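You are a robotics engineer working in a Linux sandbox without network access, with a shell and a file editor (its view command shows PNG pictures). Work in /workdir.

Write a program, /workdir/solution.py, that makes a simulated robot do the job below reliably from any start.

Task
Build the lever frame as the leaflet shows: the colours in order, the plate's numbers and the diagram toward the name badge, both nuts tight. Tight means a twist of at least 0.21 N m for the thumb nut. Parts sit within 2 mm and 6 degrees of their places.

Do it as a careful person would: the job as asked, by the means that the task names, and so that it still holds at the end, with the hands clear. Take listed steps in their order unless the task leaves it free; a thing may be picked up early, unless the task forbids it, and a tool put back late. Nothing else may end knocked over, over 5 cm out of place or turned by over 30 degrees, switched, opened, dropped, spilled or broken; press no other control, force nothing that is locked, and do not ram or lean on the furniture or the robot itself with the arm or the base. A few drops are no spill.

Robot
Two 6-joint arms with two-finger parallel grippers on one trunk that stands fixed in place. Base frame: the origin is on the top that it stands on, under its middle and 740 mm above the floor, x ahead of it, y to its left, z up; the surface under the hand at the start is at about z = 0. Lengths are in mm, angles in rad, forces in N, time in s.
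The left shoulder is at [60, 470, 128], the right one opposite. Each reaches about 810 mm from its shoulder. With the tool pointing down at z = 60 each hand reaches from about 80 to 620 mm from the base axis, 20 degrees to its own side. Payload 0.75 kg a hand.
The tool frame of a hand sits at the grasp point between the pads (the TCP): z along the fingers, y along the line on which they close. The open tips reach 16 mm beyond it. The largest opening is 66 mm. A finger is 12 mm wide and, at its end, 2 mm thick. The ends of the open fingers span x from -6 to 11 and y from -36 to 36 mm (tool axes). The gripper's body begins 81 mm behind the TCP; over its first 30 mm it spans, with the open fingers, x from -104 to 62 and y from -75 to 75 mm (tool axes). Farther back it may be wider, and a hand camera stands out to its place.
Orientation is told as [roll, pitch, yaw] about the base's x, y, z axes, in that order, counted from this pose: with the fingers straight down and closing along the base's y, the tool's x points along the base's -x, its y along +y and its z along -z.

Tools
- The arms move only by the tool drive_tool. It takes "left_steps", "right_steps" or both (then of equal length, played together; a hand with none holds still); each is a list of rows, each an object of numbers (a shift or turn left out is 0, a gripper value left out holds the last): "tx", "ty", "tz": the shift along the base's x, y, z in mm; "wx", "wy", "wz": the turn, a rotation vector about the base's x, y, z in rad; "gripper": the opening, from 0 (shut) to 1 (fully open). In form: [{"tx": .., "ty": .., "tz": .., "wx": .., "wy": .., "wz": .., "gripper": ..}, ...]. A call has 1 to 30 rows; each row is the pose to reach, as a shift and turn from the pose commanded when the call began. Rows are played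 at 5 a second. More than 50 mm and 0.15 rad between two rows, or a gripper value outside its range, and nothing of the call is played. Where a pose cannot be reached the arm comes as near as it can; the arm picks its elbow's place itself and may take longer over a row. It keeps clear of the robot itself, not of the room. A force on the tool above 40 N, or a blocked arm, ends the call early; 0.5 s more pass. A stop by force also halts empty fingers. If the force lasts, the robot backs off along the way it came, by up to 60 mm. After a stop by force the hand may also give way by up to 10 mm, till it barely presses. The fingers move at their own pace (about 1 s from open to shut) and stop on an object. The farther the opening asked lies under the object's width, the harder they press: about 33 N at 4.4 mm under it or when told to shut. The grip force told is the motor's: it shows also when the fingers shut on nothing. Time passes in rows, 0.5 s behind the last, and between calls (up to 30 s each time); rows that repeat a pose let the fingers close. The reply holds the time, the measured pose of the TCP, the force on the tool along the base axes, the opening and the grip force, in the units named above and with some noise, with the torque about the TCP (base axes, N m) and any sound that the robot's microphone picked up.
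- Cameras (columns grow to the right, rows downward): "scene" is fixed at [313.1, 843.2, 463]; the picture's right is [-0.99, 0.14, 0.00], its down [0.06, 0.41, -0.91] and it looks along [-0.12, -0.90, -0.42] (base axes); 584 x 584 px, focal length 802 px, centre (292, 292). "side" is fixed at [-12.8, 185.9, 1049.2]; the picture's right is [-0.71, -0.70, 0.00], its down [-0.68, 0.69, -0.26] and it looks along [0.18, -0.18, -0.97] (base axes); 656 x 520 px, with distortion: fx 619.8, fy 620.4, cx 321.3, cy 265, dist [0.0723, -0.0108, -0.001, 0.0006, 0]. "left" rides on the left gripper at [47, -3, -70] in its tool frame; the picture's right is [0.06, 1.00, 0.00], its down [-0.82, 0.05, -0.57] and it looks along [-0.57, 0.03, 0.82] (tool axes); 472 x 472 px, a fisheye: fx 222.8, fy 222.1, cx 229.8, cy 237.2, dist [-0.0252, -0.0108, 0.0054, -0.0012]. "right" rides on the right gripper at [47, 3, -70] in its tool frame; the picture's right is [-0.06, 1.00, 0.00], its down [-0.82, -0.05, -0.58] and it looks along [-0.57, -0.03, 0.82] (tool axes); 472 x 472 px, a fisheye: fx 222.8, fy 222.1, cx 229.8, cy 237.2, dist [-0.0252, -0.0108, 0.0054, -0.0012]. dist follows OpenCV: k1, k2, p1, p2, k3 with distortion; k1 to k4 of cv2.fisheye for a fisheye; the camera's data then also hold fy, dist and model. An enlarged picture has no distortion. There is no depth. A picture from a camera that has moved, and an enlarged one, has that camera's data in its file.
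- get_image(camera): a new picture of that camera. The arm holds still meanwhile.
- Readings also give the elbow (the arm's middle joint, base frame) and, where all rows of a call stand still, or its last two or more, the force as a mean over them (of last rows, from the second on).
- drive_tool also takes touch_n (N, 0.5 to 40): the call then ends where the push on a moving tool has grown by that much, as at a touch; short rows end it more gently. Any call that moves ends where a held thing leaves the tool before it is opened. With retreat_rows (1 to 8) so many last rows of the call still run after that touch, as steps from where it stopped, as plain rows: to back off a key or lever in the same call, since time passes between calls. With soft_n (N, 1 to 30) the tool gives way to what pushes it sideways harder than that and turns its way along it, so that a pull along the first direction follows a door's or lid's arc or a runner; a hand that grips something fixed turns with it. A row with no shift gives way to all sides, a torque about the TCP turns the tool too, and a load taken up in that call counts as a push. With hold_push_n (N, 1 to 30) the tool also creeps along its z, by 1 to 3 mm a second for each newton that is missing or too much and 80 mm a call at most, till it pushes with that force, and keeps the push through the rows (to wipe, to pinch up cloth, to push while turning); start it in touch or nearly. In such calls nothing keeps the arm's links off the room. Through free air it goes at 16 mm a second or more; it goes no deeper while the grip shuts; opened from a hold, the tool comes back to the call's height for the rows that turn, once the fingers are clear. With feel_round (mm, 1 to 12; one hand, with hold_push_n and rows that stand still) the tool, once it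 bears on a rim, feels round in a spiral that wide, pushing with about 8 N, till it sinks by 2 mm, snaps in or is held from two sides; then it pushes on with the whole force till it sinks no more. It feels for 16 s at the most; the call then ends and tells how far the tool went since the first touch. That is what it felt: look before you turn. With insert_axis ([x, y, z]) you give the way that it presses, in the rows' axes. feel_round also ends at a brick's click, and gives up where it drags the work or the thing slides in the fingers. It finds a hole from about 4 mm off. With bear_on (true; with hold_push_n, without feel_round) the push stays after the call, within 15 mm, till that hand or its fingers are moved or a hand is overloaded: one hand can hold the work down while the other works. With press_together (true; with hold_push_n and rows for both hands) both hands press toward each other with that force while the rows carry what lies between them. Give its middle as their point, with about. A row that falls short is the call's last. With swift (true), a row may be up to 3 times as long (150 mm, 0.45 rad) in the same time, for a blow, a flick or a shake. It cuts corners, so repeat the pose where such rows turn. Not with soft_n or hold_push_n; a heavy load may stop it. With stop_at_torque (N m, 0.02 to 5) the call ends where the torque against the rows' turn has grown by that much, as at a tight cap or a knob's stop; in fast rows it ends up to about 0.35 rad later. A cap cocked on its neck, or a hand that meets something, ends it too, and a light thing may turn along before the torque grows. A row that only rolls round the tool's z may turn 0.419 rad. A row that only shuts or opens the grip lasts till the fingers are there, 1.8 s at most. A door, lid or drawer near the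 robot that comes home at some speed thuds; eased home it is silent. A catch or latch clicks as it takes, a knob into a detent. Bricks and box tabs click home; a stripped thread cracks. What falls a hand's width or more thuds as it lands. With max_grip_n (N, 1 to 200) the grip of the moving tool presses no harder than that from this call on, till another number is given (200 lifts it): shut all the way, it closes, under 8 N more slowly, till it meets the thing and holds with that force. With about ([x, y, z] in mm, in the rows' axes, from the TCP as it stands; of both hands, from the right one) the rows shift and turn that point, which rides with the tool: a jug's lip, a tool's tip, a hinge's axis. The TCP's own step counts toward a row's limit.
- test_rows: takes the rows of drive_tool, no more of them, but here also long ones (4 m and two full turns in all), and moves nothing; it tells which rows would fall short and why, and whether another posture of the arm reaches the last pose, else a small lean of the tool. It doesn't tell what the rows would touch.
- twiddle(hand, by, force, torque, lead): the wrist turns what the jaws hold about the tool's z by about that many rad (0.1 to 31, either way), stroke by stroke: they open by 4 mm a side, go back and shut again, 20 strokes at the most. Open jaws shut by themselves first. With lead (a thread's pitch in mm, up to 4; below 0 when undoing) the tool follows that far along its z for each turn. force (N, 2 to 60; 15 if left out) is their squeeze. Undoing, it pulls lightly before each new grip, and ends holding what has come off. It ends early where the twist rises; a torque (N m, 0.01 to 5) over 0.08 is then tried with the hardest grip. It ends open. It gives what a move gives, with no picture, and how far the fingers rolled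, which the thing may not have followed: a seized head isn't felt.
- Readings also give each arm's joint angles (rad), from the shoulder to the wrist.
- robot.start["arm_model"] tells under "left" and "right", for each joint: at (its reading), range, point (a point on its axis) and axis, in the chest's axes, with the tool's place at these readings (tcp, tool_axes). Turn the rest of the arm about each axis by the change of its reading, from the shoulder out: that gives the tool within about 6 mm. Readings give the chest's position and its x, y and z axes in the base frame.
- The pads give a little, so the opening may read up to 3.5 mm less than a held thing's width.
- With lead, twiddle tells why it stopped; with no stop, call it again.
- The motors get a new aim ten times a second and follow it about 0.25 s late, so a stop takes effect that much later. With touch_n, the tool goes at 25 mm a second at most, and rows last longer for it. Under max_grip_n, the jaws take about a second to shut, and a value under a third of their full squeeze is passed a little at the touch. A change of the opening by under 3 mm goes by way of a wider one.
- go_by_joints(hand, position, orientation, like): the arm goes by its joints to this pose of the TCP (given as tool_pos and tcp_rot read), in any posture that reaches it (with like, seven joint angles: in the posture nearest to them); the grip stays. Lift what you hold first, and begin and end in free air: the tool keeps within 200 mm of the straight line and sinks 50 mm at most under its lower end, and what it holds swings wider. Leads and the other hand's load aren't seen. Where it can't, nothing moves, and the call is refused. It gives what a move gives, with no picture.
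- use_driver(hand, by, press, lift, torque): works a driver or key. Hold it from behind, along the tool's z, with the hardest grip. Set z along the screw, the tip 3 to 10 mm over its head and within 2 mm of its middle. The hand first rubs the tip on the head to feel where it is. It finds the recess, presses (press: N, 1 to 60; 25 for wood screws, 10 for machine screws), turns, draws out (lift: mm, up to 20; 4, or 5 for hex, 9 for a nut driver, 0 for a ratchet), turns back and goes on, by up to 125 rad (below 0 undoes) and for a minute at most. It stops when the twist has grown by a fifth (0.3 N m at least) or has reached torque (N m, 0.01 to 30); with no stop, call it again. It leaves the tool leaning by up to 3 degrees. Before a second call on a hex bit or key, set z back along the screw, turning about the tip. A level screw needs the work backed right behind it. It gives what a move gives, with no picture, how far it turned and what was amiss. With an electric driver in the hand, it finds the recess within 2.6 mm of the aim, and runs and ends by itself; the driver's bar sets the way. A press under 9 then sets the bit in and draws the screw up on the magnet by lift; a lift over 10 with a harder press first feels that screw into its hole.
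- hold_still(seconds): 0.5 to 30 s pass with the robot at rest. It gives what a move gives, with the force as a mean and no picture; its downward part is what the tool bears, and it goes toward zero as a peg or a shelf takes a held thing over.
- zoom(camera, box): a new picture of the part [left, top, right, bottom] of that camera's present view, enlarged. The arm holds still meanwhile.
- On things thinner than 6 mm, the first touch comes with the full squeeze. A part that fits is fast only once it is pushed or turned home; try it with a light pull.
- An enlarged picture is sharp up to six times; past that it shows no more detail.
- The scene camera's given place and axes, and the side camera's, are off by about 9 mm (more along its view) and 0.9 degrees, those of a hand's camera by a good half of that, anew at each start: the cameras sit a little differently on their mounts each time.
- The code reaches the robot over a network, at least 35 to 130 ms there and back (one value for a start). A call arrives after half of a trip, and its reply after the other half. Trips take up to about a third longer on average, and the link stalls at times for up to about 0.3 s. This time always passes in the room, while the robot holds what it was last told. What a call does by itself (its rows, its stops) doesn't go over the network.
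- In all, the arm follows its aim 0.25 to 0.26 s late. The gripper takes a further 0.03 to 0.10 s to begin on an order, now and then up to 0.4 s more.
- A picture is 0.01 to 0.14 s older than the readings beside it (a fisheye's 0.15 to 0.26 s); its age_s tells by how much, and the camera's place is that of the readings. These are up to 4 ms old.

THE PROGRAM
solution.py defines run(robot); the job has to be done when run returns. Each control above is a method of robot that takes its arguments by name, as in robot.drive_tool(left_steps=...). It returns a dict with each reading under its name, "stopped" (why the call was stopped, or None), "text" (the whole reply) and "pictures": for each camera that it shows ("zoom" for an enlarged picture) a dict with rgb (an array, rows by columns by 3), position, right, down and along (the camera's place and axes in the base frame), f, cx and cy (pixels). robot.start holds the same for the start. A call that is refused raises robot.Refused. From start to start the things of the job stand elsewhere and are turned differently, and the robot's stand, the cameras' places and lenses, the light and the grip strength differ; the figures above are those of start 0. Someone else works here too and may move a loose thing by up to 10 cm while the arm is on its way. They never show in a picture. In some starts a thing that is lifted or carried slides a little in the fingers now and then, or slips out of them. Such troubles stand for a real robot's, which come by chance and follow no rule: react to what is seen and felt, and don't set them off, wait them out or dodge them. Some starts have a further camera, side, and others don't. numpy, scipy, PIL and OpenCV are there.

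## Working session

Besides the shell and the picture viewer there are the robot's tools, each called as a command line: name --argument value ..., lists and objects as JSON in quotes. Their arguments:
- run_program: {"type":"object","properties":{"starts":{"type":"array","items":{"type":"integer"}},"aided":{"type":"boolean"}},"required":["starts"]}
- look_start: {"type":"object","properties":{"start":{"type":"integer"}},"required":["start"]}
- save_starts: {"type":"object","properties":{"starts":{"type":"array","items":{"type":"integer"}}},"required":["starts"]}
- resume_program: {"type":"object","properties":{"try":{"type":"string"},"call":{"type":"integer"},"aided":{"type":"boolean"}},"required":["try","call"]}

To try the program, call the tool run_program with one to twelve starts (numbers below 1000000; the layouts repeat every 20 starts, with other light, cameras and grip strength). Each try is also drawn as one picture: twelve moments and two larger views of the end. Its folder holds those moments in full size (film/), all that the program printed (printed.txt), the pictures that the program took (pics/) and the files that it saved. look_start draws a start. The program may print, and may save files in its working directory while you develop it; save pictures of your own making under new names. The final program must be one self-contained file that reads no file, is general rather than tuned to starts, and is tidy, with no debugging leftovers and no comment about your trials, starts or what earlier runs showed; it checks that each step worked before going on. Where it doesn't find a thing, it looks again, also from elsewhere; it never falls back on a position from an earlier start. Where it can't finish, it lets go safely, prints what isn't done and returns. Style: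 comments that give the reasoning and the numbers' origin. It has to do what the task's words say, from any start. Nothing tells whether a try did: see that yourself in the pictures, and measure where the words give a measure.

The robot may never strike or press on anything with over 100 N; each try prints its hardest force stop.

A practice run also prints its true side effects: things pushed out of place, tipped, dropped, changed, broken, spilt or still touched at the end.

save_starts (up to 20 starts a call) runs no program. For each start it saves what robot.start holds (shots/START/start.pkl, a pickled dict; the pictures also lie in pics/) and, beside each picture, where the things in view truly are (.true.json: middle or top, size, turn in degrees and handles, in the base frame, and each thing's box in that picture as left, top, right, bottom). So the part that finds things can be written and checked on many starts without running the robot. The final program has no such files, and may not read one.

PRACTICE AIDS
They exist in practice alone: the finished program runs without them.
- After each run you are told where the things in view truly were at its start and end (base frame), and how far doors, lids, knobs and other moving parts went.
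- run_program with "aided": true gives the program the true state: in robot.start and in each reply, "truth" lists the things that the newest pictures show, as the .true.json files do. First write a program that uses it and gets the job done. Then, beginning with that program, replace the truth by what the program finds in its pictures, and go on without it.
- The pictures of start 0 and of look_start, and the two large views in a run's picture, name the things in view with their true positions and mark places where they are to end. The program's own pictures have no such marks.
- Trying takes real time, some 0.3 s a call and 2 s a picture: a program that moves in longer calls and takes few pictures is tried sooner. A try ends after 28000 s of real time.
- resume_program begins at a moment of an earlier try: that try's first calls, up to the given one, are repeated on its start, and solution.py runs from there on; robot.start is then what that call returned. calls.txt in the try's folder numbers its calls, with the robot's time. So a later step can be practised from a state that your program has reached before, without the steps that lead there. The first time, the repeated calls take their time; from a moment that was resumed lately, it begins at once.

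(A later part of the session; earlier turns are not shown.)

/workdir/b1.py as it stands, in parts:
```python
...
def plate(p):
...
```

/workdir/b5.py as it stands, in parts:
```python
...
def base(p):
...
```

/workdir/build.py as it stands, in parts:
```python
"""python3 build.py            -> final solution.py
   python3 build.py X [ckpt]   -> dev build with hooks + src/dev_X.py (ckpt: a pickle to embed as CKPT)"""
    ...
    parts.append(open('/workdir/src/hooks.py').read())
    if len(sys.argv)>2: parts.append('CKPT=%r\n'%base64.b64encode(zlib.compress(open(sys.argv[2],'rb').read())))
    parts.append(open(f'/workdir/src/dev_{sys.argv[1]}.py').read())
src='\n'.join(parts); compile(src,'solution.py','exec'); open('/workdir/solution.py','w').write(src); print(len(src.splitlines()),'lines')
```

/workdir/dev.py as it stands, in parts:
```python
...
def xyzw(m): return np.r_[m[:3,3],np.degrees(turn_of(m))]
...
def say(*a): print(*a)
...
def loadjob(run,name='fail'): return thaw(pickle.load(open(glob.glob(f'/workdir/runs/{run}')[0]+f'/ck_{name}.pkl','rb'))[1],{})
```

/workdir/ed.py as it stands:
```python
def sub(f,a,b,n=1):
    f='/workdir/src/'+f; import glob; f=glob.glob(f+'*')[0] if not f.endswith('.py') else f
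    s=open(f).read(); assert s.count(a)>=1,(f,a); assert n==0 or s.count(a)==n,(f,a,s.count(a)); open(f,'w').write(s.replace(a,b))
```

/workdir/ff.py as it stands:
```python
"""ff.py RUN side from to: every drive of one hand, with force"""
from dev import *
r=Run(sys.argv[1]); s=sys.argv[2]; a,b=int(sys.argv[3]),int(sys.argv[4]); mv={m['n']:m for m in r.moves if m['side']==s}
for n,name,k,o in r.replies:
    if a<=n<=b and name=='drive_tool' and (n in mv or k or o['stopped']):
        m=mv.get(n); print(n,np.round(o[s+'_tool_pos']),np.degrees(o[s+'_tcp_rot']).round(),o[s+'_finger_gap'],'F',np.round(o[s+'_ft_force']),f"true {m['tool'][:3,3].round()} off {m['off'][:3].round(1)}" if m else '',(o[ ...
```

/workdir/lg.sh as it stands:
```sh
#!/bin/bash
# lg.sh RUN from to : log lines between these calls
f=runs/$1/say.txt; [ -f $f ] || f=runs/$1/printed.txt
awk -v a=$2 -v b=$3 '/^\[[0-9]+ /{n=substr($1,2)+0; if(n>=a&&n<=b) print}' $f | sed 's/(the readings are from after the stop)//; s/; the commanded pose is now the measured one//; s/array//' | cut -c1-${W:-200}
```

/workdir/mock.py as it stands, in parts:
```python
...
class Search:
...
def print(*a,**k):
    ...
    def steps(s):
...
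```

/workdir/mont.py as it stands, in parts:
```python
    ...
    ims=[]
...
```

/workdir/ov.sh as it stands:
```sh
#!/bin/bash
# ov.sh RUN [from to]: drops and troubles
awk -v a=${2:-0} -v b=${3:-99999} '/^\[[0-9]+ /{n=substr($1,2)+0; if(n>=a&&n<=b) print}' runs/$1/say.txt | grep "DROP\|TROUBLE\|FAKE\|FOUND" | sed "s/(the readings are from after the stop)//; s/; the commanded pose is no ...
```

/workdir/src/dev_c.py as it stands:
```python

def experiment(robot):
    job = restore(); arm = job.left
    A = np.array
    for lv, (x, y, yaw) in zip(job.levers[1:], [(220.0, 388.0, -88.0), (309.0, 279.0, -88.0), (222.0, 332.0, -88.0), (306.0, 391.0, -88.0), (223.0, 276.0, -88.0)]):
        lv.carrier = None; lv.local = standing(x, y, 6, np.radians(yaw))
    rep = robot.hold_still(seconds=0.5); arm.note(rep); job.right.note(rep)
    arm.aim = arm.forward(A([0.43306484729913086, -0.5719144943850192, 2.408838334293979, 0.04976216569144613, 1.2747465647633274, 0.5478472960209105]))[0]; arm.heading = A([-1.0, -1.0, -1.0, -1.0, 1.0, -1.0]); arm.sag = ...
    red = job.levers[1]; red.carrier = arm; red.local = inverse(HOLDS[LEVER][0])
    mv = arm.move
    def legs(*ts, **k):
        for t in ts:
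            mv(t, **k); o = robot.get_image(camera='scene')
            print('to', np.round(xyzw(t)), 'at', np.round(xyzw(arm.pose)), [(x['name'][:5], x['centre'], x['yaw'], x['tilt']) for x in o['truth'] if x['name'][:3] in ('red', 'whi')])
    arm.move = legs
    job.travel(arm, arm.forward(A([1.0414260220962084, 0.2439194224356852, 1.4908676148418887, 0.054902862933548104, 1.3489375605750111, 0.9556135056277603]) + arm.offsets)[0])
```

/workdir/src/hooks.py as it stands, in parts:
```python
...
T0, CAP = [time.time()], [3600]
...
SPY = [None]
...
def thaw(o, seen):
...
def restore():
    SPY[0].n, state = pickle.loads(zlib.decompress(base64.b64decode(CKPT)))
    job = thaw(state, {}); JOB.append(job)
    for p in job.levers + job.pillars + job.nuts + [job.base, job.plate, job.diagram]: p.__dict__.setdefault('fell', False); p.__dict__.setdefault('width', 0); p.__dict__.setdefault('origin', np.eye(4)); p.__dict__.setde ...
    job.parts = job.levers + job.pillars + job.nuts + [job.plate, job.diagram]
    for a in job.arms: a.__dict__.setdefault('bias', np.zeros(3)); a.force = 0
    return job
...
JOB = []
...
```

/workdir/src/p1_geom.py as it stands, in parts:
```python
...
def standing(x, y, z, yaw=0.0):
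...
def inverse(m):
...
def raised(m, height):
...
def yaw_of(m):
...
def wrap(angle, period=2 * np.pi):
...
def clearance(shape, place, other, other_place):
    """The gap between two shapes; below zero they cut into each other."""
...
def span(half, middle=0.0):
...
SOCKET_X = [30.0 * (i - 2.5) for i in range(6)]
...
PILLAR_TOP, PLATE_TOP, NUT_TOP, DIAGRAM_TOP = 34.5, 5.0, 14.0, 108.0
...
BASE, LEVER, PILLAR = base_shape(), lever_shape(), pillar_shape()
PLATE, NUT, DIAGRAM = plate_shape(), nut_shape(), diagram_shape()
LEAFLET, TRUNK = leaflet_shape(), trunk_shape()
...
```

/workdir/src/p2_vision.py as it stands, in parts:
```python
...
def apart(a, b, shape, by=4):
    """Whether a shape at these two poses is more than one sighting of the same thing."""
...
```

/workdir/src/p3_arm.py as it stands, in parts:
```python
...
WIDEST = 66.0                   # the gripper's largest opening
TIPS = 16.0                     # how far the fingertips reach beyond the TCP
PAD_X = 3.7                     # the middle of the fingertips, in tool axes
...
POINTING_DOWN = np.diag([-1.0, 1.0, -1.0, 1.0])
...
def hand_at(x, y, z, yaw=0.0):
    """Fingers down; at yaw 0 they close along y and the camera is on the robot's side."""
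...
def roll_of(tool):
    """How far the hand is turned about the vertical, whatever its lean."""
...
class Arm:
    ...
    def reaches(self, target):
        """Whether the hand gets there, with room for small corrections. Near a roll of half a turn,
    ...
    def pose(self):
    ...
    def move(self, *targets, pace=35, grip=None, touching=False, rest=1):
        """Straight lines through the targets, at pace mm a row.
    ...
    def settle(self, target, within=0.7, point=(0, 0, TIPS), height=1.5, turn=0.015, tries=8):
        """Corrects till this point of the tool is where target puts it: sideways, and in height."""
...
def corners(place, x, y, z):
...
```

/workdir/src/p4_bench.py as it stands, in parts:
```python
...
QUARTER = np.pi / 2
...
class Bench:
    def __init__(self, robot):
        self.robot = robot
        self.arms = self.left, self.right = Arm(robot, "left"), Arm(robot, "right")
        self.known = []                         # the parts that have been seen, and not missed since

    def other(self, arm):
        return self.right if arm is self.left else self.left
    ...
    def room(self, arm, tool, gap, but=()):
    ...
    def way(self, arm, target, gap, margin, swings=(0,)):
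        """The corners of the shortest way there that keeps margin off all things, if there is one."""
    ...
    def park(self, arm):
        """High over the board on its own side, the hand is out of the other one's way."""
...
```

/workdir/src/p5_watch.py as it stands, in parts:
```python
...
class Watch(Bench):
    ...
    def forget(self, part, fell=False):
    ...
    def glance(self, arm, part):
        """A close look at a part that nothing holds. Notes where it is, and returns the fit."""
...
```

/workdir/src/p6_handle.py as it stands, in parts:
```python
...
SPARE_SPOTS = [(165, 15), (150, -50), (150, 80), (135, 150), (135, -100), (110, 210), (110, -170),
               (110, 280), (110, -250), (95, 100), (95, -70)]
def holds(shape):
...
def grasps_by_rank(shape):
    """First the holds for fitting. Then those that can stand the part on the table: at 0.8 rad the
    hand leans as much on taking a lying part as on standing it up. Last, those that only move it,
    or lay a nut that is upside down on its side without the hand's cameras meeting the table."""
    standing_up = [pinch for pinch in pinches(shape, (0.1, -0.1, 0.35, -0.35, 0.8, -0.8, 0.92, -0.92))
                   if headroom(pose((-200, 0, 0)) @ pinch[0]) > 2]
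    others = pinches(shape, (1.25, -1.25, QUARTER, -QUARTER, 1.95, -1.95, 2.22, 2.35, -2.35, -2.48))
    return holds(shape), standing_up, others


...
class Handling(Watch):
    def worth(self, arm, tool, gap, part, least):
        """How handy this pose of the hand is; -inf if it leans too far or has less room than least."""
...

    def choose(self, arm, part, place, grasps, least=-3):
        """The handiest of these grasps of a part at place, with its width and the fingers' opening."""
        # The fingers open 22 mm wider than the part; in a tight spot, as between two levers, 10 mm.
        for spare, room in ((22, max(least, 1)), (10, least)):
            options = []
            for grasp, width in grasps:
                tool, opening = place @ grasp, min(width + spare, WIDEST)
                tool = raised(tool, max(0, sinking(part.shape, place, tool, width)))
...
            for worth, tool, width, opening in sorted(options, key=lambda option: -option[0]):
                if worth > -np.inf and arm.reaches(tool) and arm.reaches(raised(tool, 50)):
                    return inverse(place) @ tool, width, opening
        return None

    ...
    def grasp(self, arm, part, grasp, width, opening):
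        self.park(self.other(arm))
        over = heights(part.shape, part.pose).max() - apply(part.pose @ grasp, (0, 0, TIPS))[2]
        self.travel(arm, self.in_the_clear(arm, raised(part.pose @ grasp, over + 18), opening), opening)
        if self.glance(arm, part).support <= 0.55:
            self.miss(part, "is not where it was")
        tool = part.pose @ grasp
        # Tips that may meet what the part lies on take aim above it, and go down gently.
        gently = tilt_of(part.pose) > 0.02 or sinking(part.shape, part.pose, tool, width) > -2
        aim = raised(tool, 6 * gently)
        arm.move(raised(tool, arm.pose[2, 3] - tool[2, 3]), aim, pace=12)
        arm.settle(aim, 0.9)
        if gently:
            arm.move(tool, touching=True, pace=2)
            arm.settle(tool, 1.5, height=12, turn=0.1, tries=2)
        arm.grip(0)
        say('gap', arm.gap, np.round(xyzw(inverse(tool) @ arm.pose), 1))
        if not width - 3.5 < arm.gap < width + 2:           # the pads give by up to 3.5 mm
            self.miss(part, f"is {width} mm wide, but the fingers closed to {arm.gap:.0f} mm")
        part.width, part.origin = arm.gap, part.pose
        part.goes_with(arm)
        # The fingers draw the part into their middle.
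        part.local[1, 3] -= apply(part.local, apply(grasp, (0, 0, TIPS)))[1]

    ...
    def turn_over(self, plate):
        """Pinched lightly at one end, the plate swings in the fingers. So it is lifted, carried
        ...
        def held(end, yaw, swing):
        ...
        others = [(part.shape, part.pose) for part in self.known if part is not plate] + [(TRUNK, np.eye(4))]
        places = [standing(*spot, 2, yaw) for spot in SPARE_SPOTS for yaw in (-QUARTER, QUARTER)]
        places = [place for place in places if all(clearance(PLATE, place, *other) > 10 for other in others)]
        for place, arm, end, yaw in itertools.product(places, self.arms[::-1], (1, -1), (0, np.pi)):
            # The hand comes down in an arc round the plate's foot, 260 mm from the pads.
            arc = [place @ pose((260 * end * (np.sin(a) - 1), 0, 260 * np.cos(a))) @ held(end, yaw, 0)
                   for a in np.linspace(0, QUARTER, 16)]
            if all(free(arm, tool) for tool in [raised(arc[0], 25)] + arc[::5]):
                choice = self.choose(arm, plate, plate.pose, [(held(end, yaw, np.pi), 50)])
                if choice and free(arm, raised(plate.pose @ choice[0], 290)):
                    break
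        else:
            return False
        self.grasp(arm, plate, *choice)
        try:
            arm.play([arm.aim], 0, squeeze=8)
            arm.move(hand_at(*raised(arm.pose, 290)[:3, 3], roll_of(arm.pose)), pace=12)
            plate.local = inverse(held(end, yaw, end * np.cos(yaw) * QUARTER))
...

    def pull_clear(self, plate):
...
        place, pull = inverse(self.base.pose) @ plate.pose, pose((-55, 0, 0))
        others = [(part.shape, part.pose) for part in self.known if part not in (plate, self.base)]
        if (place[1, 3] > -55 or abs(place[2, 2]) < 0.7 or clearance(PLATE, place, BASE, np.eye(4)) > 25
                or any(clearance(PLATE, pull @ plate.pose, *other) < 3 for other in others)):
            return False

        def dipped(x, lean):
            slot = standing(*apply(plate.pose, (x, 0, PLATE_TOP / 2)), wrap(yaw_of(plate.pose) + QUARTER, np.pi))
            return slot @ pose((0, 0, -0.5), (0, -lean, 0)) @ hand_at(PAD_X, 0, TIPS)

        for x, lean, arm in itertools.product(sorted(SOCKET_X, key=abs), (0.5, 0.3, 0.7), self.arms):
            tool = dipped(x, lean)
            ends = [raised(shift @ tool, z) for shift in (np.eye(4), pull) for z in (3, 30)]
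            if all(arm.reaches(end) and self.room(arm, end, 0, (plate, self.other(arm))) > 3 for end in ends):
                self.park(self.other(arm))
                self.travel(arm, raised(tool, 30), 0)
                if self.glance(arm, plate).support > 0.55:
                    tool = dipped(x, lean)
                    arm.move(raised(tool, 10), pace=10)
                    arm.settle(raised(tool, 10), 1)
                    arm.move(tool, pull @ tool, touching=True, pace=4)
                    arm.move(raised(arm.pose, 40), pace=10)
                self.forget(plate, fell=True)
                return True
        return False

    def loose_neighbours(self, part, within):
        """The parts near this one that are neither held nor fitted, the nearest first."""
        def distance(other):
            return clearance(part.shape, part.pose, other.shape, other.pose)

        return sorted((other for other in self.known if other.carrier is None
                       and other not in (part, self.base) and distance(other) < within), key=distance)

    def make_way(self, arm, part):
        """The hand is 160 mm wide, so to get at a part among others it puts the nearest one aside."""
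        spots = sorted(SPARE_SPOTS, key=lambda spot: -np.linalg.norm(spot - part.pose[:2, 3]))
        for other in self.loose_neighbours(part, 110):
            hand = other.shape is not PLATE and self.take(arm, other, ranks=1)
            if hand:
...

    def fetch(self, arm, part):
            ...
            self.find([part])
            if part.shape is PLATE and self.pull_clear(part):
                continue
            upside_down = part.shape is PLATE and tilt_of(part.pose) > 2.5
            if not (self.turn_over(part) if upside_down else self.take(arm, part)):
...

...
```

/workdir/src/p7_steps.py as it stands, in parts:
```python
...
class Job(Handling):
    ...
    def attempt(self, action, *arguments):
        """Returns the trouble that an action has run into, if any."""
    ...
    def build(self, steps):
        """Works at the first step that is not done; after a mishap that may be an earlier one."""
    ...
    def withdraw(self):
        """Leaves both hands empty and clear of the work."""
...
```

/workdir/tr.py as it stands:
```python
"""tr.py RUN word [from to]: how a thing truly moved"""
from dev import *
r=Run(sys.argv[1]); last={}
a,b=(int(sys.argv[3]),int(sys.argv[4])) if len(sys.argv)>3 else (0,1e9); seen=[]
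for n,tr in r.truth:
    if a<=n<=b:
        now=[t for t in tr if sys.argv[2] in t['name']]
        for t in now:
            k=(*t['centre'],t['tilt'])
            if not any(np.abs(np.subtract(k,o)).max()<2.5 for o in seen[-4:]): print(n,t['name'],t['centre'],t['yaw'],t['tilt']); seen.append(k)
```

```bash
cd /workdir && for s in 37 38 39 41 44 48 36; do echo == $s; W=140 ./ov.sh 035_start$s 200 | grep "plate\|lever\|TROUBLE" | awk '{k=$3 $4 int($5/8) ; gsub(/\[/,"",k); if($3!="FOUND"|| substr($5,2,2)!=last) print; last=substr($5,2,2)}' | tail -12; done; ls runs/035_start42/ck*  runs/035_start36/ck*
```

```text
== 37
[304 442s] FOUND plate [168.6 69.6 6.6 122.9 129.6 0.7]
[334 488s] FOUND plate [ 139.9 71.6 5.4 -143.1 107. -1.7]
[379 566s] FOUND plate [150.3 -58.1 4. -7. -7. 89.3]
[394 587s] DROP plate [ 127. -182. 60. -6. 10. 44.]
[395 588s] TROUBLE fake slip (thought, ([ 139, -192, 92, -16, 16, 86.]), true, [([142, -56, 39], 90, 7), ([120, -207, 3], 83, 0)]
[399 593s] TROUBLE the right arm: it fell short (thought, ([ 139, -192, 92, -16, 16, 86.]), true, [([120, -207, 3], 83, 0)]
[430 641s] FOUND plate [ 119.4 -206.9 -0.3 0.8 0.4 82.6]
[451 691s] DROP plate [ 202. -122. 149. 1. -2. -71.]
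[452 692s] TROUBLE fake slip (thought, ([ 210, -114, 165, -1, -1, -90.]), true, [([118, -207, 34], 83, 0), ([196, -126, 17], -61, 8)]
[474 725s] FOUND plate [ 195.5 -126.3 14.8 -9.1 -0.7 -60.9]
[541 813s] TROUBLE the plate catches on a stud (thought, ([258, 68, 56, -0, -0, -84.]), true, [([258, 67, 55], -84, 0)]
[560 846s] FOUND plate [258.2 66.9 53.2 -0.7 0.9 -84.3]
== 38
[294 416s] FOUND plate [217.2 62.5 10.7 18.9 -21.6 -96.2]
[494 771s] TROUBLE the right hand gets no good hold of the plate (thought, ([216, 64, 10, 18, -20, -96.]), true, [([212, 66, 13], -98, 24)]
[516 801s] FOUND plate [217.2 62.5 10.9 19.2 -21.8 -96.1]
[694 1094s] FOUND plate [208.2 63.5 0.4 -2.3 3.2 -98. ]
[717 1135s] FOUND plate [162.8 65.7 0.2 -1.3 1.9 -92.5]
[728 1156s] TROUBLE the right hand gets no good hold of the plate (thought, ([163, 68, 33, -1, 1, -93.]), true, [([159, 69, 13], -92, 0), ([
[730 1162s] DROP plate [159. 78. 189. 1. 2. -94.]
[731 1163s] TROUBLE fake slip (thought, ([164, 72, 189, -1, 1, -93.]), true, [([159, 70, 35], -92, 0), ([160, 74, 3], -93, 0)]
[752 1194s] FOUND plate [163.9 71. 0.2 1.9 -1.3 -93.5]
[778 1226s] DROP plate [ 275. 64. 173. 4. 1. -100.]
[779 1227s] TROUBLE fake slip (thought, ([278, 58, 150, 0, 0, -98.]), true, [([276, 61, 167], -98, 1), ([272, 59, 55], -98, 0)]
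[801 1260s] FOUND plate [276. 55.5 52.5 0. 0. -98.1]
== 39
[282 418s] DROP plate [ 237. 49. 174. 4. -5. -100.]
[283 419s] TROUBLE fake slip (thought, ([261, 57, 167, 1, 0, -97.]), true, [([228, 61, 163], -98, 1), ([220, 60, 14], -96, 24)]
[303 457s] FOUND plate [220.8 66.7 13.1 18.3 -21.2 -93.4]
[335 507s] FOUND plate [219.8 66.7 12.8 17.8 -20.5 -93.4]
[357 551s] FOUND plate [197.7 70.8 1.3 0. 0. -99.9]
[381 595s] FOUND plate [150.6 74.8 1.6 0. 0. -93.1]
[395 621s] TROUBLE the right arm: stopped in row 7 (right hand): the held thing left the tool (thought, ([226, 62, 166, -0, 0, -97.]), true,
[417 655s] FOUND plate [172.9 71.6 1.6 0. 0. -94. ]
[442 691s] DROP plate [285. 41. 167. 2. -5. -98.]
[443 692s] TROUBLE fake slip (thought, ([277, 53, 153, 0, 0, -97.]), true, [([278, 46, 167], -97, 0), ([276, 46, 55], -97, 0)]
[461 727s] FOUND plate [275.6 53.3 53.4 0. 0. -96.4]
== 41
[214 317s] TROUBLE the pillar is not where it was (thought, ([165, 16, 0, 0, 0, -30.]), true, [([193, 86, 17], -171, 0), ([205, -220, 23], -
[306 440s] DROP plate [278. 59. 172. 4. 1. -80.]
[307 441s] TROUBLE fake slip (thought, ([277, 53, 151, 1, 0, -78.]), true, [([283, 54, 168], -78, 0), ([280, 53, 55], -77, 0)]
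[326 479s] FOUND plate [275.2 50.1 52.8 0. 0. -77.4]
== 44
[312 491s] DROP plate [250. -39. 213. 3. 10. -91.]
[313 492s] TROUBLE fake slip (thought, ([229, -92, 178, 1, 4, -74.]), true, [([255, 30, 151], -87, 7), ([183, -67, 14], -83, 175)]
[335 525s] FOUND plate [ 181.1 -68.3 17.4 133.6 -116.9 6.8]
[389 626s] FOUND plate [173.5 -69.2 17.5 117.9 129.4 -1.6]
[412 669s] FOUND plate [168.7 -70.6 12.6 123.1 130.3 -1. ]
[437 714s] FOUND plate [ 152.5 -73.2 6.3 -130.5 -121.6 0.9]
[500 826s] FOUND plate [150.3 -59.8 4.1 -5.2 -5.5 89.8]
[509 840s] TROUBLE the plate is 50 mm wide, but the fingers closed to 0 mm (thought, ([149, -59, 4, -5, -6, 90.]), true, [([152, -58, 6], 90
[532 874s] FOUND plate [163.4 -59.5 1.2 1.3 0.8 83.2]
[554 915s] DROP plate [ 151. -173. 95. 26. 8. -162.]
[555 916s] TROUBLE fake slip (thought, ([ 151, -177, 95, 23, 10, -132.]), true, [([169, -57, 37], 84, 1), ([159, -176, 17], -163, 7)]
[577 946s] FOUND plate [ 158.6 -178.1 15.5 8.2 -5.9 -162.9]
== 48
[269 382s] DROP plate [ 162. -68. 160. -0. 1. -103.]
[270 383s] TROUBLE fake slip (thought, ([209, 37, 163, 0, 0, -99.]), true, [([284, -278, 53], -92, 0), ([155, -75, 3], -96, 0)]
[294 419s] FOUND plate [ 155.7 -74.8 5.2 121. -133.3 -0.8]
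[312 443s] TROUBLE the plate is 50 mm wide, but the fingers closed to 0 mm (thought, ([ 155, -75, 6, -121, 133, -0.]), true, [([155, -75, 3]
[335 476s] FOUND plate [152.9 -72.6 0.4 -1.5 2.2 -91.2]
[354 500s] TROUBLE the plate is 50 mm wide, but the fingers closed to 0 mm (thought, ([152, -73, 0, -1, 1, -91.]), true, [([147, -73, 3], -9
[365 515s] FOUND plate [147.7 -71.5 0.2 0. 0. -94.1]
[385 540s] TROUBLE the plate is 50 mm wide, but the fingers closed to 0 mm (thought, ([147, -72, 0, 0, 0, -94.]), true, [([146, -72, 3], -94
[396 554s] FOUND plate [134.7 -68.6 0.4 0. 0. -97.1]
[424 588s] DROP plate [ 275. 46. 154. 1. 1. -102.]
[425 589s] TROUBLE fake slip (thought, ([272, 51, 146, 0, -0, -99.]), true, [([273, 50, 150], -100, 1), ([270, 49, 55], -99, 0)]
[443 622s] FOUND plate [271.1 51.3 53.2 0. 0. -99.1]
== 36
[690 1128s] DROP plate [267. 71. 175. 3. 4. -87.]
[691 1129s] TROUBLE fake slip (thought, ([267, 65, 146, -1, -0, -85.]), true, [([271, 70, 167], -85, 1), ([322, 61, 35], -85, 180)]
[713 1164s] FOUND plate [319.7 58.5 37.2 121.1 132.6 1. ]
[722 1174s] TROUBLE the plate lies where no hand can get at it (thought, ([320, 58, 37, 121, 133, 1.]), true, [([322, 61, 35], -85, 180)]
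[741 1201s] FOUND plate [ 319.9 58.6 37.3 -132.7 121.3 -0.2]
[750 1211s] TROUBLE the plate lies where no hand can get at it (thought, ([ 320, 59, 37, -133, 121, -0.]), true, [([322, 61, 35], -85, 180)]
[769 1237s] FOUND plate [ 319.8 58.8 37.5 -132.6 121.2 -0.6]
[778 1248s] TROUBLE the plate lies where no hand can get at it (thought, ([ 320, 59, 38, -133, 121, -1.]), true, [([322, 61, 35], -85, 180)]
[797 1276s] FOUND plate [ 319.7 58.6 37.5 -132.7 121.2 -0.3]
[806 1287s] TROUBLE the plate lies where no hand can get at it (thought, ([ 320, 59, 37, -133, 121, -0.]), true, [([322, 61, 35], -85, 180)]
[825 1313s] FOUND plate [319.8 58.7 37.4 121.2 132.6 0.6]
[834 1324s] TROUBLE the plate lies where no hand can get at it (thought, ([320, 59, 37, 121, 133, 1.]), true, [([322, 61, 35], -85, 180)]
runs/035_start36/ck_trouble209.pkl
runs/035_start36/ck_trouble308.pkl
runs/035_start36/ck_trouble524.pkl
runs/035_start36/ck_trouble690.pkl
runs/035_start36/ck_trouble721.pkl
runs/035_start36/ck_trouble749.pkl
runs/035_start36/ck_trouble777.pkl
runs/035_start36/ck_trouble805.pkl
runs/035_start36/ck_trouble833.pkl
runs/035_start42/ck_trouble278.pkl
runs/035_start42/ck_trouble502.pkl
runs/035_start42/ck_trouble534.pkl
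runs/035_start42/ck_trouble564.pkl
runs/035_start42/ck_trouble594.pkl
runs/035_start42/ck_trouble636.pkl
runs/035_start42/ck_trouble668.pkl
runs/035_start42/ck_trouble684.pkl
```

```bash
cd /workdir && W=150 ./lg.sh 035_start48 294 410 | grep "check\|gap"; for r in "296 312" "343 354" "374 385" "404 420"; do python3 ff.py 035_start48 right $r | grep -v "true.*2[0-9][0-9]\.\]"; python3 ff.py 035_start48 left $r | grep true; echo; done | cut -c1-130; python3 tr.py 035_start48 plate 270 420
```

```text
[306 436s] check plate 0.98 [ 0.4 0.6 -0.6 0.5 0.3 -0.1]
[311 442s] gap 0.0 [-1.3 4.4 -3. 0.1 -0.7 -0.6]
[312 443s] checkpoint trouble311
[318 456s] check nut 0.93 [ 1. 2. -0.5 -0.1 0. -1.2]
[319 456s] check nut 0.9 [ 0.2 -0.6 -1. 0.1 -0. 0.2]
[320 456s] check diagram 0.6 [-0.9 -0.8 0.6 0. 0. 0.4]
[347 492s] check plate 0.87 [ 0.1 -0.5 -0.1 1.2 -0.3 -0. ]
[353 499s] gap 0.1 [ 1.2 -18.5 -6.4 1.4 -1. 0.8]
[354 500s] checkpoint trouble353
[360 513s] check nut 0.93 [ 0.8 -3.5 -1.1 -0. 0.1 1.4]
[377 530s] check plate 0.89 [ 0.5 -0.6 0. 0. 0. 0.1]
[384 539s] gap 0.0 [-0.7 -8.9 -4.5 0.9 -0.8 0.4]
[385 540s] checkpoint trouble384
[391 553s] check nut 0.94 [ 0.5 -0.5 -0.8 -0. 0.1 0.3]
[408 569s] check plate 0.88 [ 0.4 -0.8 -0. 0. 0. -0.1]
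296 [ 288. -311.  224.] [ 0.  1. -3.] 65.6 F [ 2.  1. -0.]  
305 [ 142. -203.   42.] [ 2.  1. 80.] 65.6 F [0. 0. 1.] true [ 143. -200.   42.] off [-0.9 -5.4  1.7] 
307 [ 142. -200.   26.] [ 1.  1. 81.] 65.6 F [1. 0. 2.] true [ 142. -197.   26.] off [-1.3 -2.   1.9] 
308 [ 142. -200.   23.] [ 1.  1. 81.] 65.6 F [-1. -3.  0.] true [ 143. -197.   22.] off [-0.8 -2.2 -1.3] 
309 [ 143. -197.   24.] [ 1.  1. 81.] 65.6 F [-1. -1. -0.] true [ 144. -195.   23.] off [-0.2  0.3 -0.3] 
310 [ 143. -198.   22.] [ 0.  0. 80.] 65.3 F [-1. -3. 18.] true [ 144. -195.   22.] off [ 0.1 -0.2  3.8] 
311 [ 139. -196.   21.] [ 1. -0. 81.] 0.0 F [-2.  2. 14.]  
296 [292.  48. 208.] [-2.  2.  3.] 65.7 F [-2.  3. -2.] true [295.  49. 206.] off [-0.3 -1.9  0.9] 
304 [286. 308. 225.] [-3.  2.  4.] 65.7 F [ 2. -2.  1.] true [290. 312. 225.] off [0.3 2.  0.2] 

346 [ 151. -136.   43.] [ 3.  0. 85.] 65.9 F [-1. -3. -0.] true [ 152. -134.   42.] off [-0.6 -5.9  0.8] 
348 [ 151. -132.   23.] [ 2.  0. 85.] 65.9 F [1. 0. 5.] true [ 151. -129.   22.] off [-0.2 -1.7  0.8] 
349 [ 151. -132.   23.] [ 2.  0. 85.] 65.8 F [-1. -3.  4.] true [ 151. -129.   22.] off [-0.2 -1.5  0.8] 
350 [ 152. -132.   23.] [ 2.  0. 84.] 65.8 F [-2. -8.  9.] true [ 152. -129.   23.] off [ 0.1 -1.   0.9] 
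351 [ 152. -131.   23.] [ 2.  0. 84.] 65.8 F [-2. -7. 10.] true [ 152. -128.   23.] off [ 0.2 -0.8  0.9] 
352 [ 152. -131.   23.] [ 2.  0. 84.] 65.5 F [-2. -7. 28.] true [ 152. -128.   22.] off [ 0.5 -0.6  6.6] 
353 [ 170. -132.   22.] [ 1. -1. 84.] 0.1 F [ 7. -2. 18.]  
345 [285. 305. 225.] [-3.  2.  4.] 65.7 F [ 2. -2.  0.] true [290. 309. 224.] off [-0.5 -0.8 -0.5] 

376 [ 142. -134.   37.] [ 1.  1. 82.] 65.6 F [-2. -3. -0.] true [ 142. -131.   37.] off [-1.5 -4.7 -2.6] 
378 [ 143. -133.   24.] [ 1.  0. 82.] 65.6 F [0. 0. 1.] true [ 143. -130.   24.] off [-0.5 -3.1  1.4] 
379 [ 143. -132.   23.] [ 1.  1. 83.] 65.6 F [-2. -2.  0.] true [ 143. -129.   22.] off [-0.2 -1.8  0.3] 
380 [ 143. -131.   22.] [ 1.  1. 83.] 65.6 F [-1. -3.  0.] true [ 143. -128.   22.] off [-0.1 -1.1 -0.3] 
381 [ 144. -129.   23.] [ 1.  0. 83.] 65.6 F [-0. -2. -0.] true [ 144. -126.   23.] off [0.3 0.9 0.3] 
382 [ 144. -130.   22.] [ 1.  1. 83.] 65.6 F [0. 1. 1.] true [ 143. -127.   22.] off [ 0.2 -0.4 -0.4] 
383 [ 144. -130.   22.] [ 0.  0. 82.] 65.5 F [-1. -3. 15.] true [ 143. -127.   21.] off [0.3 0.  5.3] 
384 [ 152. -130.   21.] [-0. -0. 82.] 0.0 F [ 4.  0. 13.]  
375 [284. 306. 225.] [-3.  2.  4.] 65.7 F [ 1. -1.  1.] true [289. 310. 225.] off [-0.9  0.3 -0.1] 

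407 [ 127. -131.   39.] [ 1.  1. 79.] 65.8 F [-0. -3. -0.] true [ 127. -128.   39.] off [-0.9 -4.9 -0.4] 
409 [ 128. -127.   26.] [ 1.  0. 79.] 65.8 F [-0.  0.  2.] true [ 127. -124.   25.] off [ 0.5 -0.5  2.7] 
410 [ 128. -127.   23.] [ 1.  1. 79.] 65.8 F [-0. -1.  1.] true [ 128. -124.   23.] off [ 0.6 -0.8  0.4] 
411 [ 128. -127.   23.] [ 1.  1. 79.] 65.8 F [-0. -0. -0.] true [ 128. -124.   23.] off [ 0.5 -0.7 -0.4] 
412 [ 127. -126.   23.] [ 1.  1. 79.] 65.8 F [ 0. -3. -1.] true [ 127. -124.   23.] off [-0.2 -0.  -0.2] 
413 [ 127. -128.   18.] [ 1.  1. 79.] 65.8 F [ 1. -0.  1.] true [ 127. -125.   17.] off [-0.3 -1.7  0.9] 
414 [ 127. -128.   17.] [ 1.  1. 79.] 65.8 F [-0. -1. -0.] true [ 127. -125.   17.] off [-0.5 -1.1 -1.6] 
415 [ 127. -127.   18.] [ 1.  1. 79.] 49.4 F [ 0. -2. -1.]  
416 [ 127. -127.   34.] [ 1.  0. 79.] 49.4 F [-0.  0. -5.] true [ 127. -124.   33.] off [-0.  -0.   0.1] 
417 [ 127. -127.   49.] [ 1.  1. 79.] 49.4 F [-0.  0. -5.] true [ 127. -124.   49.] off [-0.   0.2 -0.1] 
418 [213.   3. 181.] [ 1.  0. 78.] 49.4 F [-2. -5. -4.] true [212.   6. 181.] off [ 0.3  2.4 -0.7] 
406 [287. 306. 227.] [-3.  2.  4.] 65.7 F [ 3. -2.  1.] true [291. 311. 226.] off [1.1 0.6 1.4] 

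270 slotted plate [155.0, -75.0, 3.0] -96.0 0
311 slotted plate [152.0, -73.0, 3.0] -91.0 0
353 slotted plate [147.0, -73.0, 3.0] -94.0 0
384 slotted plate [138.0, -70.0, 3.0] -95.0 0
388 slotted plate [134.0, -69.0, 3.0] -97.0 0
416 slotted plate [133.0, -69.0, 19.0] -98.0 0
417 slotted plate [133.0, -69.0, 34.0] -97.0 1
418 slotted plate [221.0, 61.0, 164.0] -99.0 2
```

```bash
cd /workdir && cat > e.py <<'E'
from ed import sub
s=open('src/p6_handle.py').read()
a,b=s.index("    def pull_clear("),s.index("    def loose_neighbours(")
s=s[:a]+'''    def pull_clear(self, plate):
        """Within 25 mm of the base, the levers keep the open hand from the plate. So the shut fingers
        lean back, dip into a slot, and drag it toward the robot. Returns whether they did."""
        place, pull = inverse(self.base.pose) @ plate.pose, pose((-40, 0, 0))
        others = [(part.shape, part.pose) for part in self.known if part not in (plate, self.base)]
        if (place[1, 3] > -55 or abs(place[2, 2]) < 0.7 or clearance(PLATE, place, BASE, np.eye(4)) > 25
                or any(clearance(PLATE, pull @ plate.pose, *other) < 3 for other in others)):
            return False

        def dipped(x, lean):
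            slot = corners(plate.pose, [x], span(12), (0, PLATE_TOP))
            yaw = wrap(yaw_of(plate.pose) + QUARTER, np.pi)
            tips = standing(*slot.mean(0)[:2], slot[:, 2].min() + 0.5, yaw)
            return tips @ pose(turn=(0, -lean, 0)) @ hand_at(PAD_X, 0, TIPS)

        for x, lean, arm in itertools.product(sorted(SOCKET_X, key=abs), (0.4, 0.3, 0.2, 0.55), self.arms):
            tool = dipped(x, lean)
            ends = [raised(shift @ tool, z) for shift in (np.eye(4), pull) for z in (5, 35)]
            if all(arm.reaches(end) and self.room(arm, end, 0, (plate, self.other(arm))) > 3 for end in ends):
                self.park(self.other(arm))
                self.travel(arm, raised(tool, 35), 0)
                if self.glance(arm, plate).support > 0.55:
                    tool = dipped(x, lean)
                    arm.move(raised(tool, 14), pace=10)
                    arm.settle(raised(tool, 14), 1)
                    arm.move(tool, touching=True, pace=2, rest=2)
                    say('dipped', np.round(xyzw(inverse(tool) @ arm.pose), 1), arm.force)
                    arm.move(raised(pull @ tool, TIPS - tool[2, 3]), touching=True, pace=3)
                    arm.move(raised(arm.pose, 40), pace=10)
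                self.forget(plate, fell=True)
                return True
        return False

'''+s[b:]
open('src/p6_handle.py','w').write(s)
sub('p6',"""            if part.shape is PLATE and self.pull_clear(part):
                continue
""","")
sub('p6',"""        spots = sorted(SPARE_SPOTS, key=lambda spot: -np""","""        self.spoiled.clear()
        if part.shape is PLATE and self.pull_clear(part):
            return
        spots = sorted(SPARE_SPOTS, key=lambda spot: -np""")
sub('p6',"""    def choose(self, arm, part, place, grasps, least=-3):
        \"\"\"The handiest of these grasps of a part at place, with its width and the fingers' opening.\"\"\"
""","""    def choose(self, arm, part, place, grasps, least=-3):
        \"\"\"The handiest of these grasps of a part at place, with its width and the fingers' opening.

        The hand may seem to graze things by 3 mm, since its shape is drawn that much too large.\"\"\"
        if part.shape is PLATE:                 # but its edge is too thin for a finger that is held up
            least = max(least, 2)
""")
sub('p6',"""                options.append((self.worth(arm, tool, opening, part, room), tool, width, opening))
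""","""                if all(apart(tool, other, None, 10) for other in self.spoiled):
                    options.append((self.worth(arm, tool, opening, part, room), tool, width, opening))
""")
sub('p6',"""        aim = raised(tool, 6 * gently)
""","""        aim = raised(tool, 6 * gently)
        self.spoiled += [tool] * int(gently)
""")
sub('p6',"""        part.width, part.origin = arm.gap, part.pose
""","""        part.width, part.origin = arm.gap, part.pose
        self.spoiled.clear()
""")
sub('p4',"""        self.known = []                         # the parts that have been seen, and not missed since
""","""        self.known = []                         # the parts that have been seen, and not missed since
        self.spoiled = []                       # low grasps that failed, as on a board's edge
""")
sub('hooks',"    job.parts = job.levers","    job.spoiled = []\n    job.parts = job.levers")
E
python3 e.py; cat > ta.py <<'E'
from dev import *
class R:
    def test_rows(s,**k): return {'text':''}
for run,ck in (('035_start42','trouble534'),('035_start42','trouble684'),('035_start36','trouble721'),('035_start47','trouble607')):
    j=loadjob(run,ck); j.spoiled=[]
    for a in j.arms: a.robot=R(); a.force=0
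    p=j.plate
    if p not in j.known: j.known.append(p)
    def travel(arm,t,g=None):
        w=j.way(arm,t,g,15); print('travel',arm.side,xyzw(t@POINTING_DOWN),w and len(w)); raise StopIteration
    j.travel=travel; j.park=lambda a:None
    print(run,xyzw(p.pose))
    try: print(j.pull_clear(p))
    except StopIteration: pass
    flip=np.pi*(p.pose[2,2]<0)
    for arm in j.arms:
        for x in (124,-124,0):
          for yaw in (0,np.pi):
            tool=p.pose@standing(x,0,2,yaw)@pose(turn=(0,flip,0))@hand_at(PAD_X,0,TIPS-2)
            if arm.reaches(tool): print('  ',arm.side,x,round(yaw),round(tool[2,1],2),round(roll_of(tool),2),[round(j.room(arm,tool,g,(p,j.other(arm))),1).item() for g in (66,60)],arm.reaches(raised(tool,50)),arm.reaches(raised(tool,290)))
E
python3 ta.py
```

```text
035_start42 [190.01  33.6    9.53  20.88 -15.95 -74.7 ]
travel left [191.52  18.5   56.38   2.12 -17.1   14.02] 2
   left 124 0 0.41 -1.33 [3.6, 2.3] False False
   left -124 0 0.41 -1.33 [4.5, 3.2] True True
   left 0 0 0.41 -1.33 [3.8, 2.8] True True
   right 124 3 -0.41 1.82 [3.6, 2.3] True True
   right 0 3 -0.41 1.82 [3.8, 2.8] True False
035_start42 [186.23  30.44   0.3    0.     0.   -75.88]
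False
   left 124 0 0.0 -1.32 [-6.3, -5.9] False False
   left -124 0 0.0 -1.32 [-6.5, -6.1] True True
   left 0 0 0.0 -1.32 [-14.7, -14.7] True False
   right 124 0 0.0 -1.32 [-6.3, -5.9] True True
   right 124 3 0.0 1.82 [-7.9, -7.9] True True
   right 0 0 0.0 -1.32 [-14.7, -14.7] True False
   right 0 3 0.0 1.82 [-14.7, -14.7] True False
035_start36 [319.73  58.49  37.18 121.13 132.6    0.98]
False
   left 124 0 0.01 -1.48 [-9.8, -9.8] True True
   left 124 3 -0.01 1.66 [0.1, 2.8] True True
   left 0 0 0.01 -1.48 [-14.2, -14.6] True False
   left 0 3 -0.01 1.66 [-14.2, -14.6] True False
   right -124 0 0.01 -1.48 [-0.2, 2.6] True False
   right -124 3 -0.01 1.66 [-0.2, 2.6] True False
   right 0 0 0.01 -1.48 [-14.2, -14.6] False False
035_start47 [112.25  92.26  -0.48   0.     0.   100.91]
False
   left 124 3 0.0 -1.38 [33.9, 33.9] True True
   left -124 3 0.0 -1.38 [2.6, 2.6] True False
   left 0 3 0.0 -1.38 [-10.9, -10.9] True True
   right -124 0 0.0 1.76 [-1.5, -1.5] True True
   right -124 3 0.0 -1.38 [2.6, 2.6] True True
   right 0 0 0.0 1.76 [3.3, 3.3] True False
   right 0 3 0.0 -1.38 [-10.9, -10.9] True False
```

```bash
cd /workdir && cat > ta.py <<'E'
from dev import *
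class R:
    def test_rows(s,**k): return {'text':''}
j=loadjob('035_start42','trouble684'); j.spoiled=[]
for a in j.arms: a.robot=R(); a.force=0
plate=p=j.plate
if p not in j.known: j.known.append(p)
print(xyzw(inverse(j.base.pose)@p.pose))
def dipped(x, lean,turn=0):
    slot = corners(plate.pose, [x], span(12), (0, PLATE_TOP))
    yaw = wrap(yaw_of(plate.pose) + QUARTER, np.pi)
    tips = standing(*slot.mean(0)[:2], slot[:, 2].min() + 0.5, yaw)
    return tips @ pose(turn=(0, -lean, 0)) @ pose(turn=(turn,0,0))@ hand_at(PAD_X, 0, TIPS)
pull=pose((-40,0,0))
for x in (15,75,-75):
  for lean in (0.2,0.3,0.4,0.55):
    for arm in j.arms:
        tool=dipped(x,lean); ends = [raised(shift @ tool, z) for shift in (np.eye(4), pull) for z in (5, 35)]
        print(x,lean,arm.side,[int(arm.reaches(e)) for e in ends],[round(j.room(arm,e,0,(p,j.other(arm)))) for e in ends])
E
python3 ta.py
```

```text
[ -8.33 -86.27  -0.14  -0.05  -0.04  -0.16]
15 0.2 left [1, 1, 1, 1] [-9, 20, 15, 16]
15 0.2 right [1, 1, 1, 1] [-9, 20, 15, 16]
15 0.3 left [1, 1, 1, 1] [0, 28, 0, 0]
15 0.3 right [1, 1, 1, 1] [0, 28, 0, 0]
15 0.4 left [1, 1, 1, 1] [11, 22, -18, -18]
15 0.4 right [1, 1, 1, 1] [11, 22, -18, -18]
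15 0.55 left [1, 1, 1, 1] [-4, -4, -41, -41]
15 0.55 right [1, 1, 1, 1] [-4, -4, -41, -41]
75 0.2 left [1, 1, 1, 1] [-9, 20, 15, 30]
75 0.2 right [1, 1, 1, 1] [-9, 20, 15, 30]
75 0.3 left [1, 1, 1, 1] [0, 28, 15, 15]
75 0.3 right [1, 1, 1, 1] [0, 28, 15, 15]
75 0.4 left [1, 1, 1, 1] [11, 29, -4, -4]
75 0.4 right [1, 1, 1, 1] [11, 29, -4, -4]
75 0.55 left [1, 1, 1, 1] [11, 11, -15, -15]
75 0.55 right [1, 1, 1, 1] [11, 11, -15, -15]
-75 0.2 left [1, 1, 1, 1] [-9, 20, 15, 15]
-75 0.2 right [1, 1, 1, 1] [-9, 20, 15, 15]
-75 0.3 left [1, 1, 1, 1] [0, 28, -4, -4]
-75 0.3 right [1, 1, 1, 1] [0, 28, -4, -4]
-75 0.4 left [1, 1, 1, 1] [11, 14, -8, -8]
-75 0.4 right [1, 1, 1, 1] [11, 14, -8, -8]
-75 0.55 left [1, 1, 1, 1] [-9, -9, -15, -15]
-75 0.55 right [1, 1, 1, 1] [-9, -9, -15, -15]
```

```bash
cd /workdir && cat > e.py <<'E'
from ed import sub
s=open('src/p6_handle.py').read()
a,b=s.index("        def dipped(x, lean):"),s.index("    def loose_neighbours(")
s=s[:a]+'''        def stroke(x, lean):
            """Its two ends. The hand stands up as it goes, which keeps it off the robot's column."""
            slot = corners(plate.pose, [x], span(12), (0, PLATE_TOP))
            tips = standing(*slot.mean(0)[:2], 0.5, wrap(yaw_of(plate.pose) + QUARTER, np.pi))
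            ends = (raised(tips, slot[:, 2].min()), lean), (pull @ tips, lean - 0.25)
            return [end @ pose(turn=(0, -angle, 0)) @ hand_at(PAD_X, 0, TIPS) for end, angle in ends]

        for x, lean, arm in itertools.product(sorted(SOCKET_X, key=abs), (0.38, 0.5), self.arms):
            ends = [raised(end, z) for end in stroke(x, lean) for z in (35, 5)]
            if all(arm.reaches(end) and self.room(arm, end, 0, (plate, self.other(arm))) > 3 for end in ends):
                self.park(self.other(arm))
                self.travel(arm, ends[0], 0)
                if self.glance(arm, plate).support > 0.55:
                    dipped, pulled = stroke(x, lean)
                    arm.move(raised(dipped, 14), pace=10)
                    arm.settle(raised(dipped, 14), 1)
                    arm.move(dipped, touching=True, pace=2, rest=2)
                    say('dipped', np.round(xyzw(inverse(dipped) @ arm.pose), 1), arm.force)
                    arm.move(pulled, touching=True, pace=3)
                    arm.move(raised(arm.pose, 40), pace=10)
                self.forget(plate, fell=True)
                return True
        return False

'''+s[b:]
open('src/p6_handle.py','w').write(s)
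sub('p6',"""                choice = self.choose(arm, plate, plate.pose, [(held(end, yaw, np.pi), 50)])
""","""                choice = self.choose(arm, plate, plate.pose, [(held(end, yaw, np.pi), 50)])
""")
open('src/dev_c.py','w').write('''
def experiment(robot):
    job = restore(); CAP[0] = 1200
    job.attempt(job.recover, job.plate)
    job.build(job.steps()[:9][8:])
    job.withdraw()
''')
E
python3 e.py; cat > ta.py <<'E'
from dev import *
class R:
    def test_rows(s,**k): return {'text':''}
for run,ck in (('035_start42','trouble534'),('035_start42','trouble684'),('035_start40','trouble534'),('035_start46','trouble569'),('035_start45','trouble481'),('035_start36','trouble721')):
    j=loadjob(run,ck); j.spoiled=[]
    for a in j.arms: a.robot=R(); a.force=0
    p=j.plate
    if p not in j.known: j.known.append(p)
    def travel(arm,t,g=None):
        w=j.way(arm,t,g,15); print('travel',arm.side,xyzw(t@POINTING_DOWN),w and len(w)); raise StopIteration
    j.travel=travel; j.park=lambda a:None
    print(run,xyzw(p.pose))
    try: print(j.pull_clear(p))
    except StopIteration: pass
try: print(j.turn_over(p))
except StopIteration: pass
E
python3 ta.py
```

```text
035_start42 [190.01  33.6    9.53  20.88 -15.95 -74.7 ]
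travel left [188.38  17.71  55.82   3.53 -28.5   13.83] 2
035_start42 [186.23  30.44   0.3    0.     0.   -75.88]
travel left [180.15  44.38  52.03   2.68 -21.66  13.95] 2
035_start40 [193.15  37.9   10.72  20.05 -17.64 -84.67]
travel left [186.65  52.45  57.28   1.02 -28.64   4.  ] 2
035_start46 [192.77  28.12  10.27  18.61 -18.24 -92.03]
travel left [188.22  43.37  57.08  -0.82 -28.64  -3.19] 2
035_start45 [224.47  32.13  12.65  23.15 -25.74 -94.45]
travel left [220.63  47.7   57.9   -1.74 -28.61  -6.81] 1
035_start36 [319.73  58.49  37.18 121.13 132.6    0.98]
False
False
```

```bash
cd /workdir && cat > ta.py <<'E'
from dev import *
class R:
    def test_rows(s,**k): return {'text':''}
self=j=loadjob('035_start36','trouble721'); j.spoiled=[]
for a in j.arms: a.robot=R(); a.force=0
plate=p=j.plate
if p not in j.known: j.known.append(p)
def held(end, yaw, swing):
    return standing(124 * end, 0, 2, yaw) @ pose(turn=(0, swing, 0)) @ hand_at(PAD_X, 0, TIPS - 2)
def free(arm, tool):
    return arm.reaches(tool) and self.room(arm, tool, WIDEST, (plate, self.other(arm))) > 0
others = [(part.shape, part.pose) for part in self.known if part is not plate] + [(TRUNK, np.eye(4))]
places = [standing(*spot, 2, yaw) for spot in SPARE_SPOTS for yaw in (-QUARTER, QUARTER)]
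places = [place for place in places if all(clearance(PLATE, place, *other) > 10 for other in others)]
for place, arm, end, yaw in itertools.product(places, self.arms[::-1], (1, -1), (0, np.pi)):
    arc = [place @ pose((260 * end * (np.sin(a) - 1), 0, 260 * np.cos(a))) @ held(end, yaw, 0) for a in np.linspace(0, QUARTER, 16)]
    if all(free(arm, tool) for tool in [raised(arc[0], 25)] + arc[::5]):
        choice = self.choose(arm, plate, plate.pose, [(held(end, yaw, np.pi), 50)])
        t=plate.pose@held(end,yaw,np.pi)
        print(xyzw(place)[[0,1,5]],arm.side,end,round(yaw),round(roll_of(arc[0]),1),round(roll_of(t),1),bool(choice),choice and free(arm, raised(plate.pose @ choice[0], 290)))
E
python3 ta.py | head -40
```

```text
[150. -50. -90.] right -1 3 1.6 1.7 True False
[150. -50.  90.] right 1 0 1.6 -1.5 False None
[150.  80. -90.] left 1 0 -1.6 -1.5 False None
[150.  80.  90.] left -1 3 -1.6 1.7 False None
[135. 150. -90.] left 1 0 -1.6 -1.5 False None
[135. 150.  90.] left -1 3 -1.6 1.7 False None
[ 135. -100.  -90.] right -1 3 1.6 1.7 True False
[ 135. -100.   90.] right 1 0 1.6 -1.5 False None
```

```bash
cd /workdir && cat > e.py <<'E'
from ed import sub
sub('p6',"""    return holds(shape), standing_up, others
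""","""    if shape is PLATE:                          # its ends may stick out from a tight spot
        others = [(pose((x, 0, 0)) @ pinch, width) for x in (-112, 112) for pinch, width in standing_up]
    return holds(shape), standing_up, others
""")
s=open('build.py').read()
s=s.replace("""parts.append('CKPT=%r\\n'%base64.b64encode(zlib.compress(open(sys.argv[2],'rb').read())))""","""parts.append('CKPTS=%r\\n'%[base64.b64encode(zlib.compress(open(f,'rb').read())) for f in sys.argv[2:]])""")
open('build.py','w').write(s)
sub('hooks',"""    SPY[0].n, state = pickle.loads(zlib.decompress(base64.b64decode(CKPT)))
    job = thaw(state, {}); JOB.append(job)
""","""    loaded = [pickle.loads(zlib.decompress(base64.b64decode(c))) for c in CKPTS]
    SPY[0].n, job = min([(n, thaw(state, {})) for n, state in loaded], key=lambda x: sum(np.linalg.norm(a.read[:3, 3] - SPY[0].start[a.side + '_tool_pos']) for a in x[1].arms))
    JOB.append(job)
""")
open('src/dev_c.py','w').write('''
def experiment(robot):
    job = restore(); CAP[0] = 900
    job.attempt(job.recover, job.plate)
    job.build([('plate', job.set_plate, job.plate)])
    job.withdraw()
''')
E
python3 e.py; python3 build.py c runs/035_start42/ck_trouble278.pkl runs/035_start47/ck_trouble607.pkl; grep -n "^27[89] \|^280 " runs/035_start42/calls.txt; grep -n "^60[789] " runs/035_start47/calls.txt
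```

```text
2382 lines
278:278 426.5 s drive_tool
279:279 427.6 s hold_still
280:280 428.8 s hold_still
607:607 929.7 s zoom
608:608 932.0 s hold_still
609:609 933.1 s hold_still
```

resume_program --try "035_start42" --call 279 --aided true

```text
start 42: the program ran to its end; ended at 662 s after 143 calls; force stops 0; side effects: none; picture: runs/036_start42/film.png
truly, at the start (base frame, mm): lever frame base middle [269.0, 43.0, 36.0], turned -75.0 degrees; yellow signal lever middle [323.0, 330.0, 67.0], turned -90.0 degrees; red signal lever middle [237.0, 386.0, 67.0], turned -90.0 degrees; blue signal lever middle [323.0, 274.0, 67.0], turned -90.0 degrees; black signal lever middle [237.0, 330.0, 67.0], turned -90.0 degrees; brown signal lever middle [323.0, 386.0, 67.0], turned -90.0 degrees; white signal lever middle [237.0, 274.0, 67.0], turned -90.0 degrees; slotted plate middle [285.0, -285.0, 21.0], turned -90.0 degrees; spacer pillar middle [205.0, -170.0, 23.0], turned -90.0 degrees; spacer pillar middle [205.0, -220.0, 23.0], turned -90.0 degrees; track diagram middle [375.0, -285.0, 60.0], turned -90.0 degrees; thumb nut middle [208.0, -325.0, 13.0], turned 90.0 degrees; thumb nut middle [208.0, -390.0, 13.0], turned 90.0 degrees; fittings board middle [290.0, -285.0, 10.0], turned -90.0 degrees; lever frame leaflet middle [500.0, 50.0, 133.0], turned -90.0 degrees; lever board middle [280.0, 330.0, 7.0], turned -90.0 degrees
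truly, at the end (base frame, mm): lever frame base middle [269.0, 44.0, 36.0], turned -75.0 degrees; yellow signal lever middle [233.0, 112.0, 79.0], turned -75.0 degrees; red signal lever middle [240.0, 83.0, 79.0], turned -76.0 degrees; blue signal lever middle [248.0, 53.0, 79.0], turned -75.0 degrees; black signal lever middle [256.0, 24.0, 79.0], turned -76.0 degrees; brown signal lever middle [263.0, -5.0, 79.0], turned -75.0 degrees; white signal lever middle [270.0, -34.0, 79.0], turned -75.0 degrees; slotted plate middle [252.0, 40.0, 55.0], turned -75.0 degrees; spacer pillar middle [221.0, 157.0, 35.0], turned -179.0 degrees; spacer pillar middle [283.0, -79.0, 35.0], turned -9.0 degrees; track diagram middle [375.0, -285.0, 60.0], turned -90.0 degrees; thumb nut middle [208.0, -325.0, 13.0], turned 90.0 degrees; thumb nut middle [208.0, -390.0, 13.0], turned 90.0 degrees; lever board middle [280.0, 330.0, 7.0], turned -90.0 degrees; fittings board middle [290.0, -285.0, 10.0], turned -90.0 degrees; lever frame leaflet middle [500.0, 50.0, 133.0], turned -90.0 degrees
Fitted: plate
calls 422 time 661.7 real 302
```

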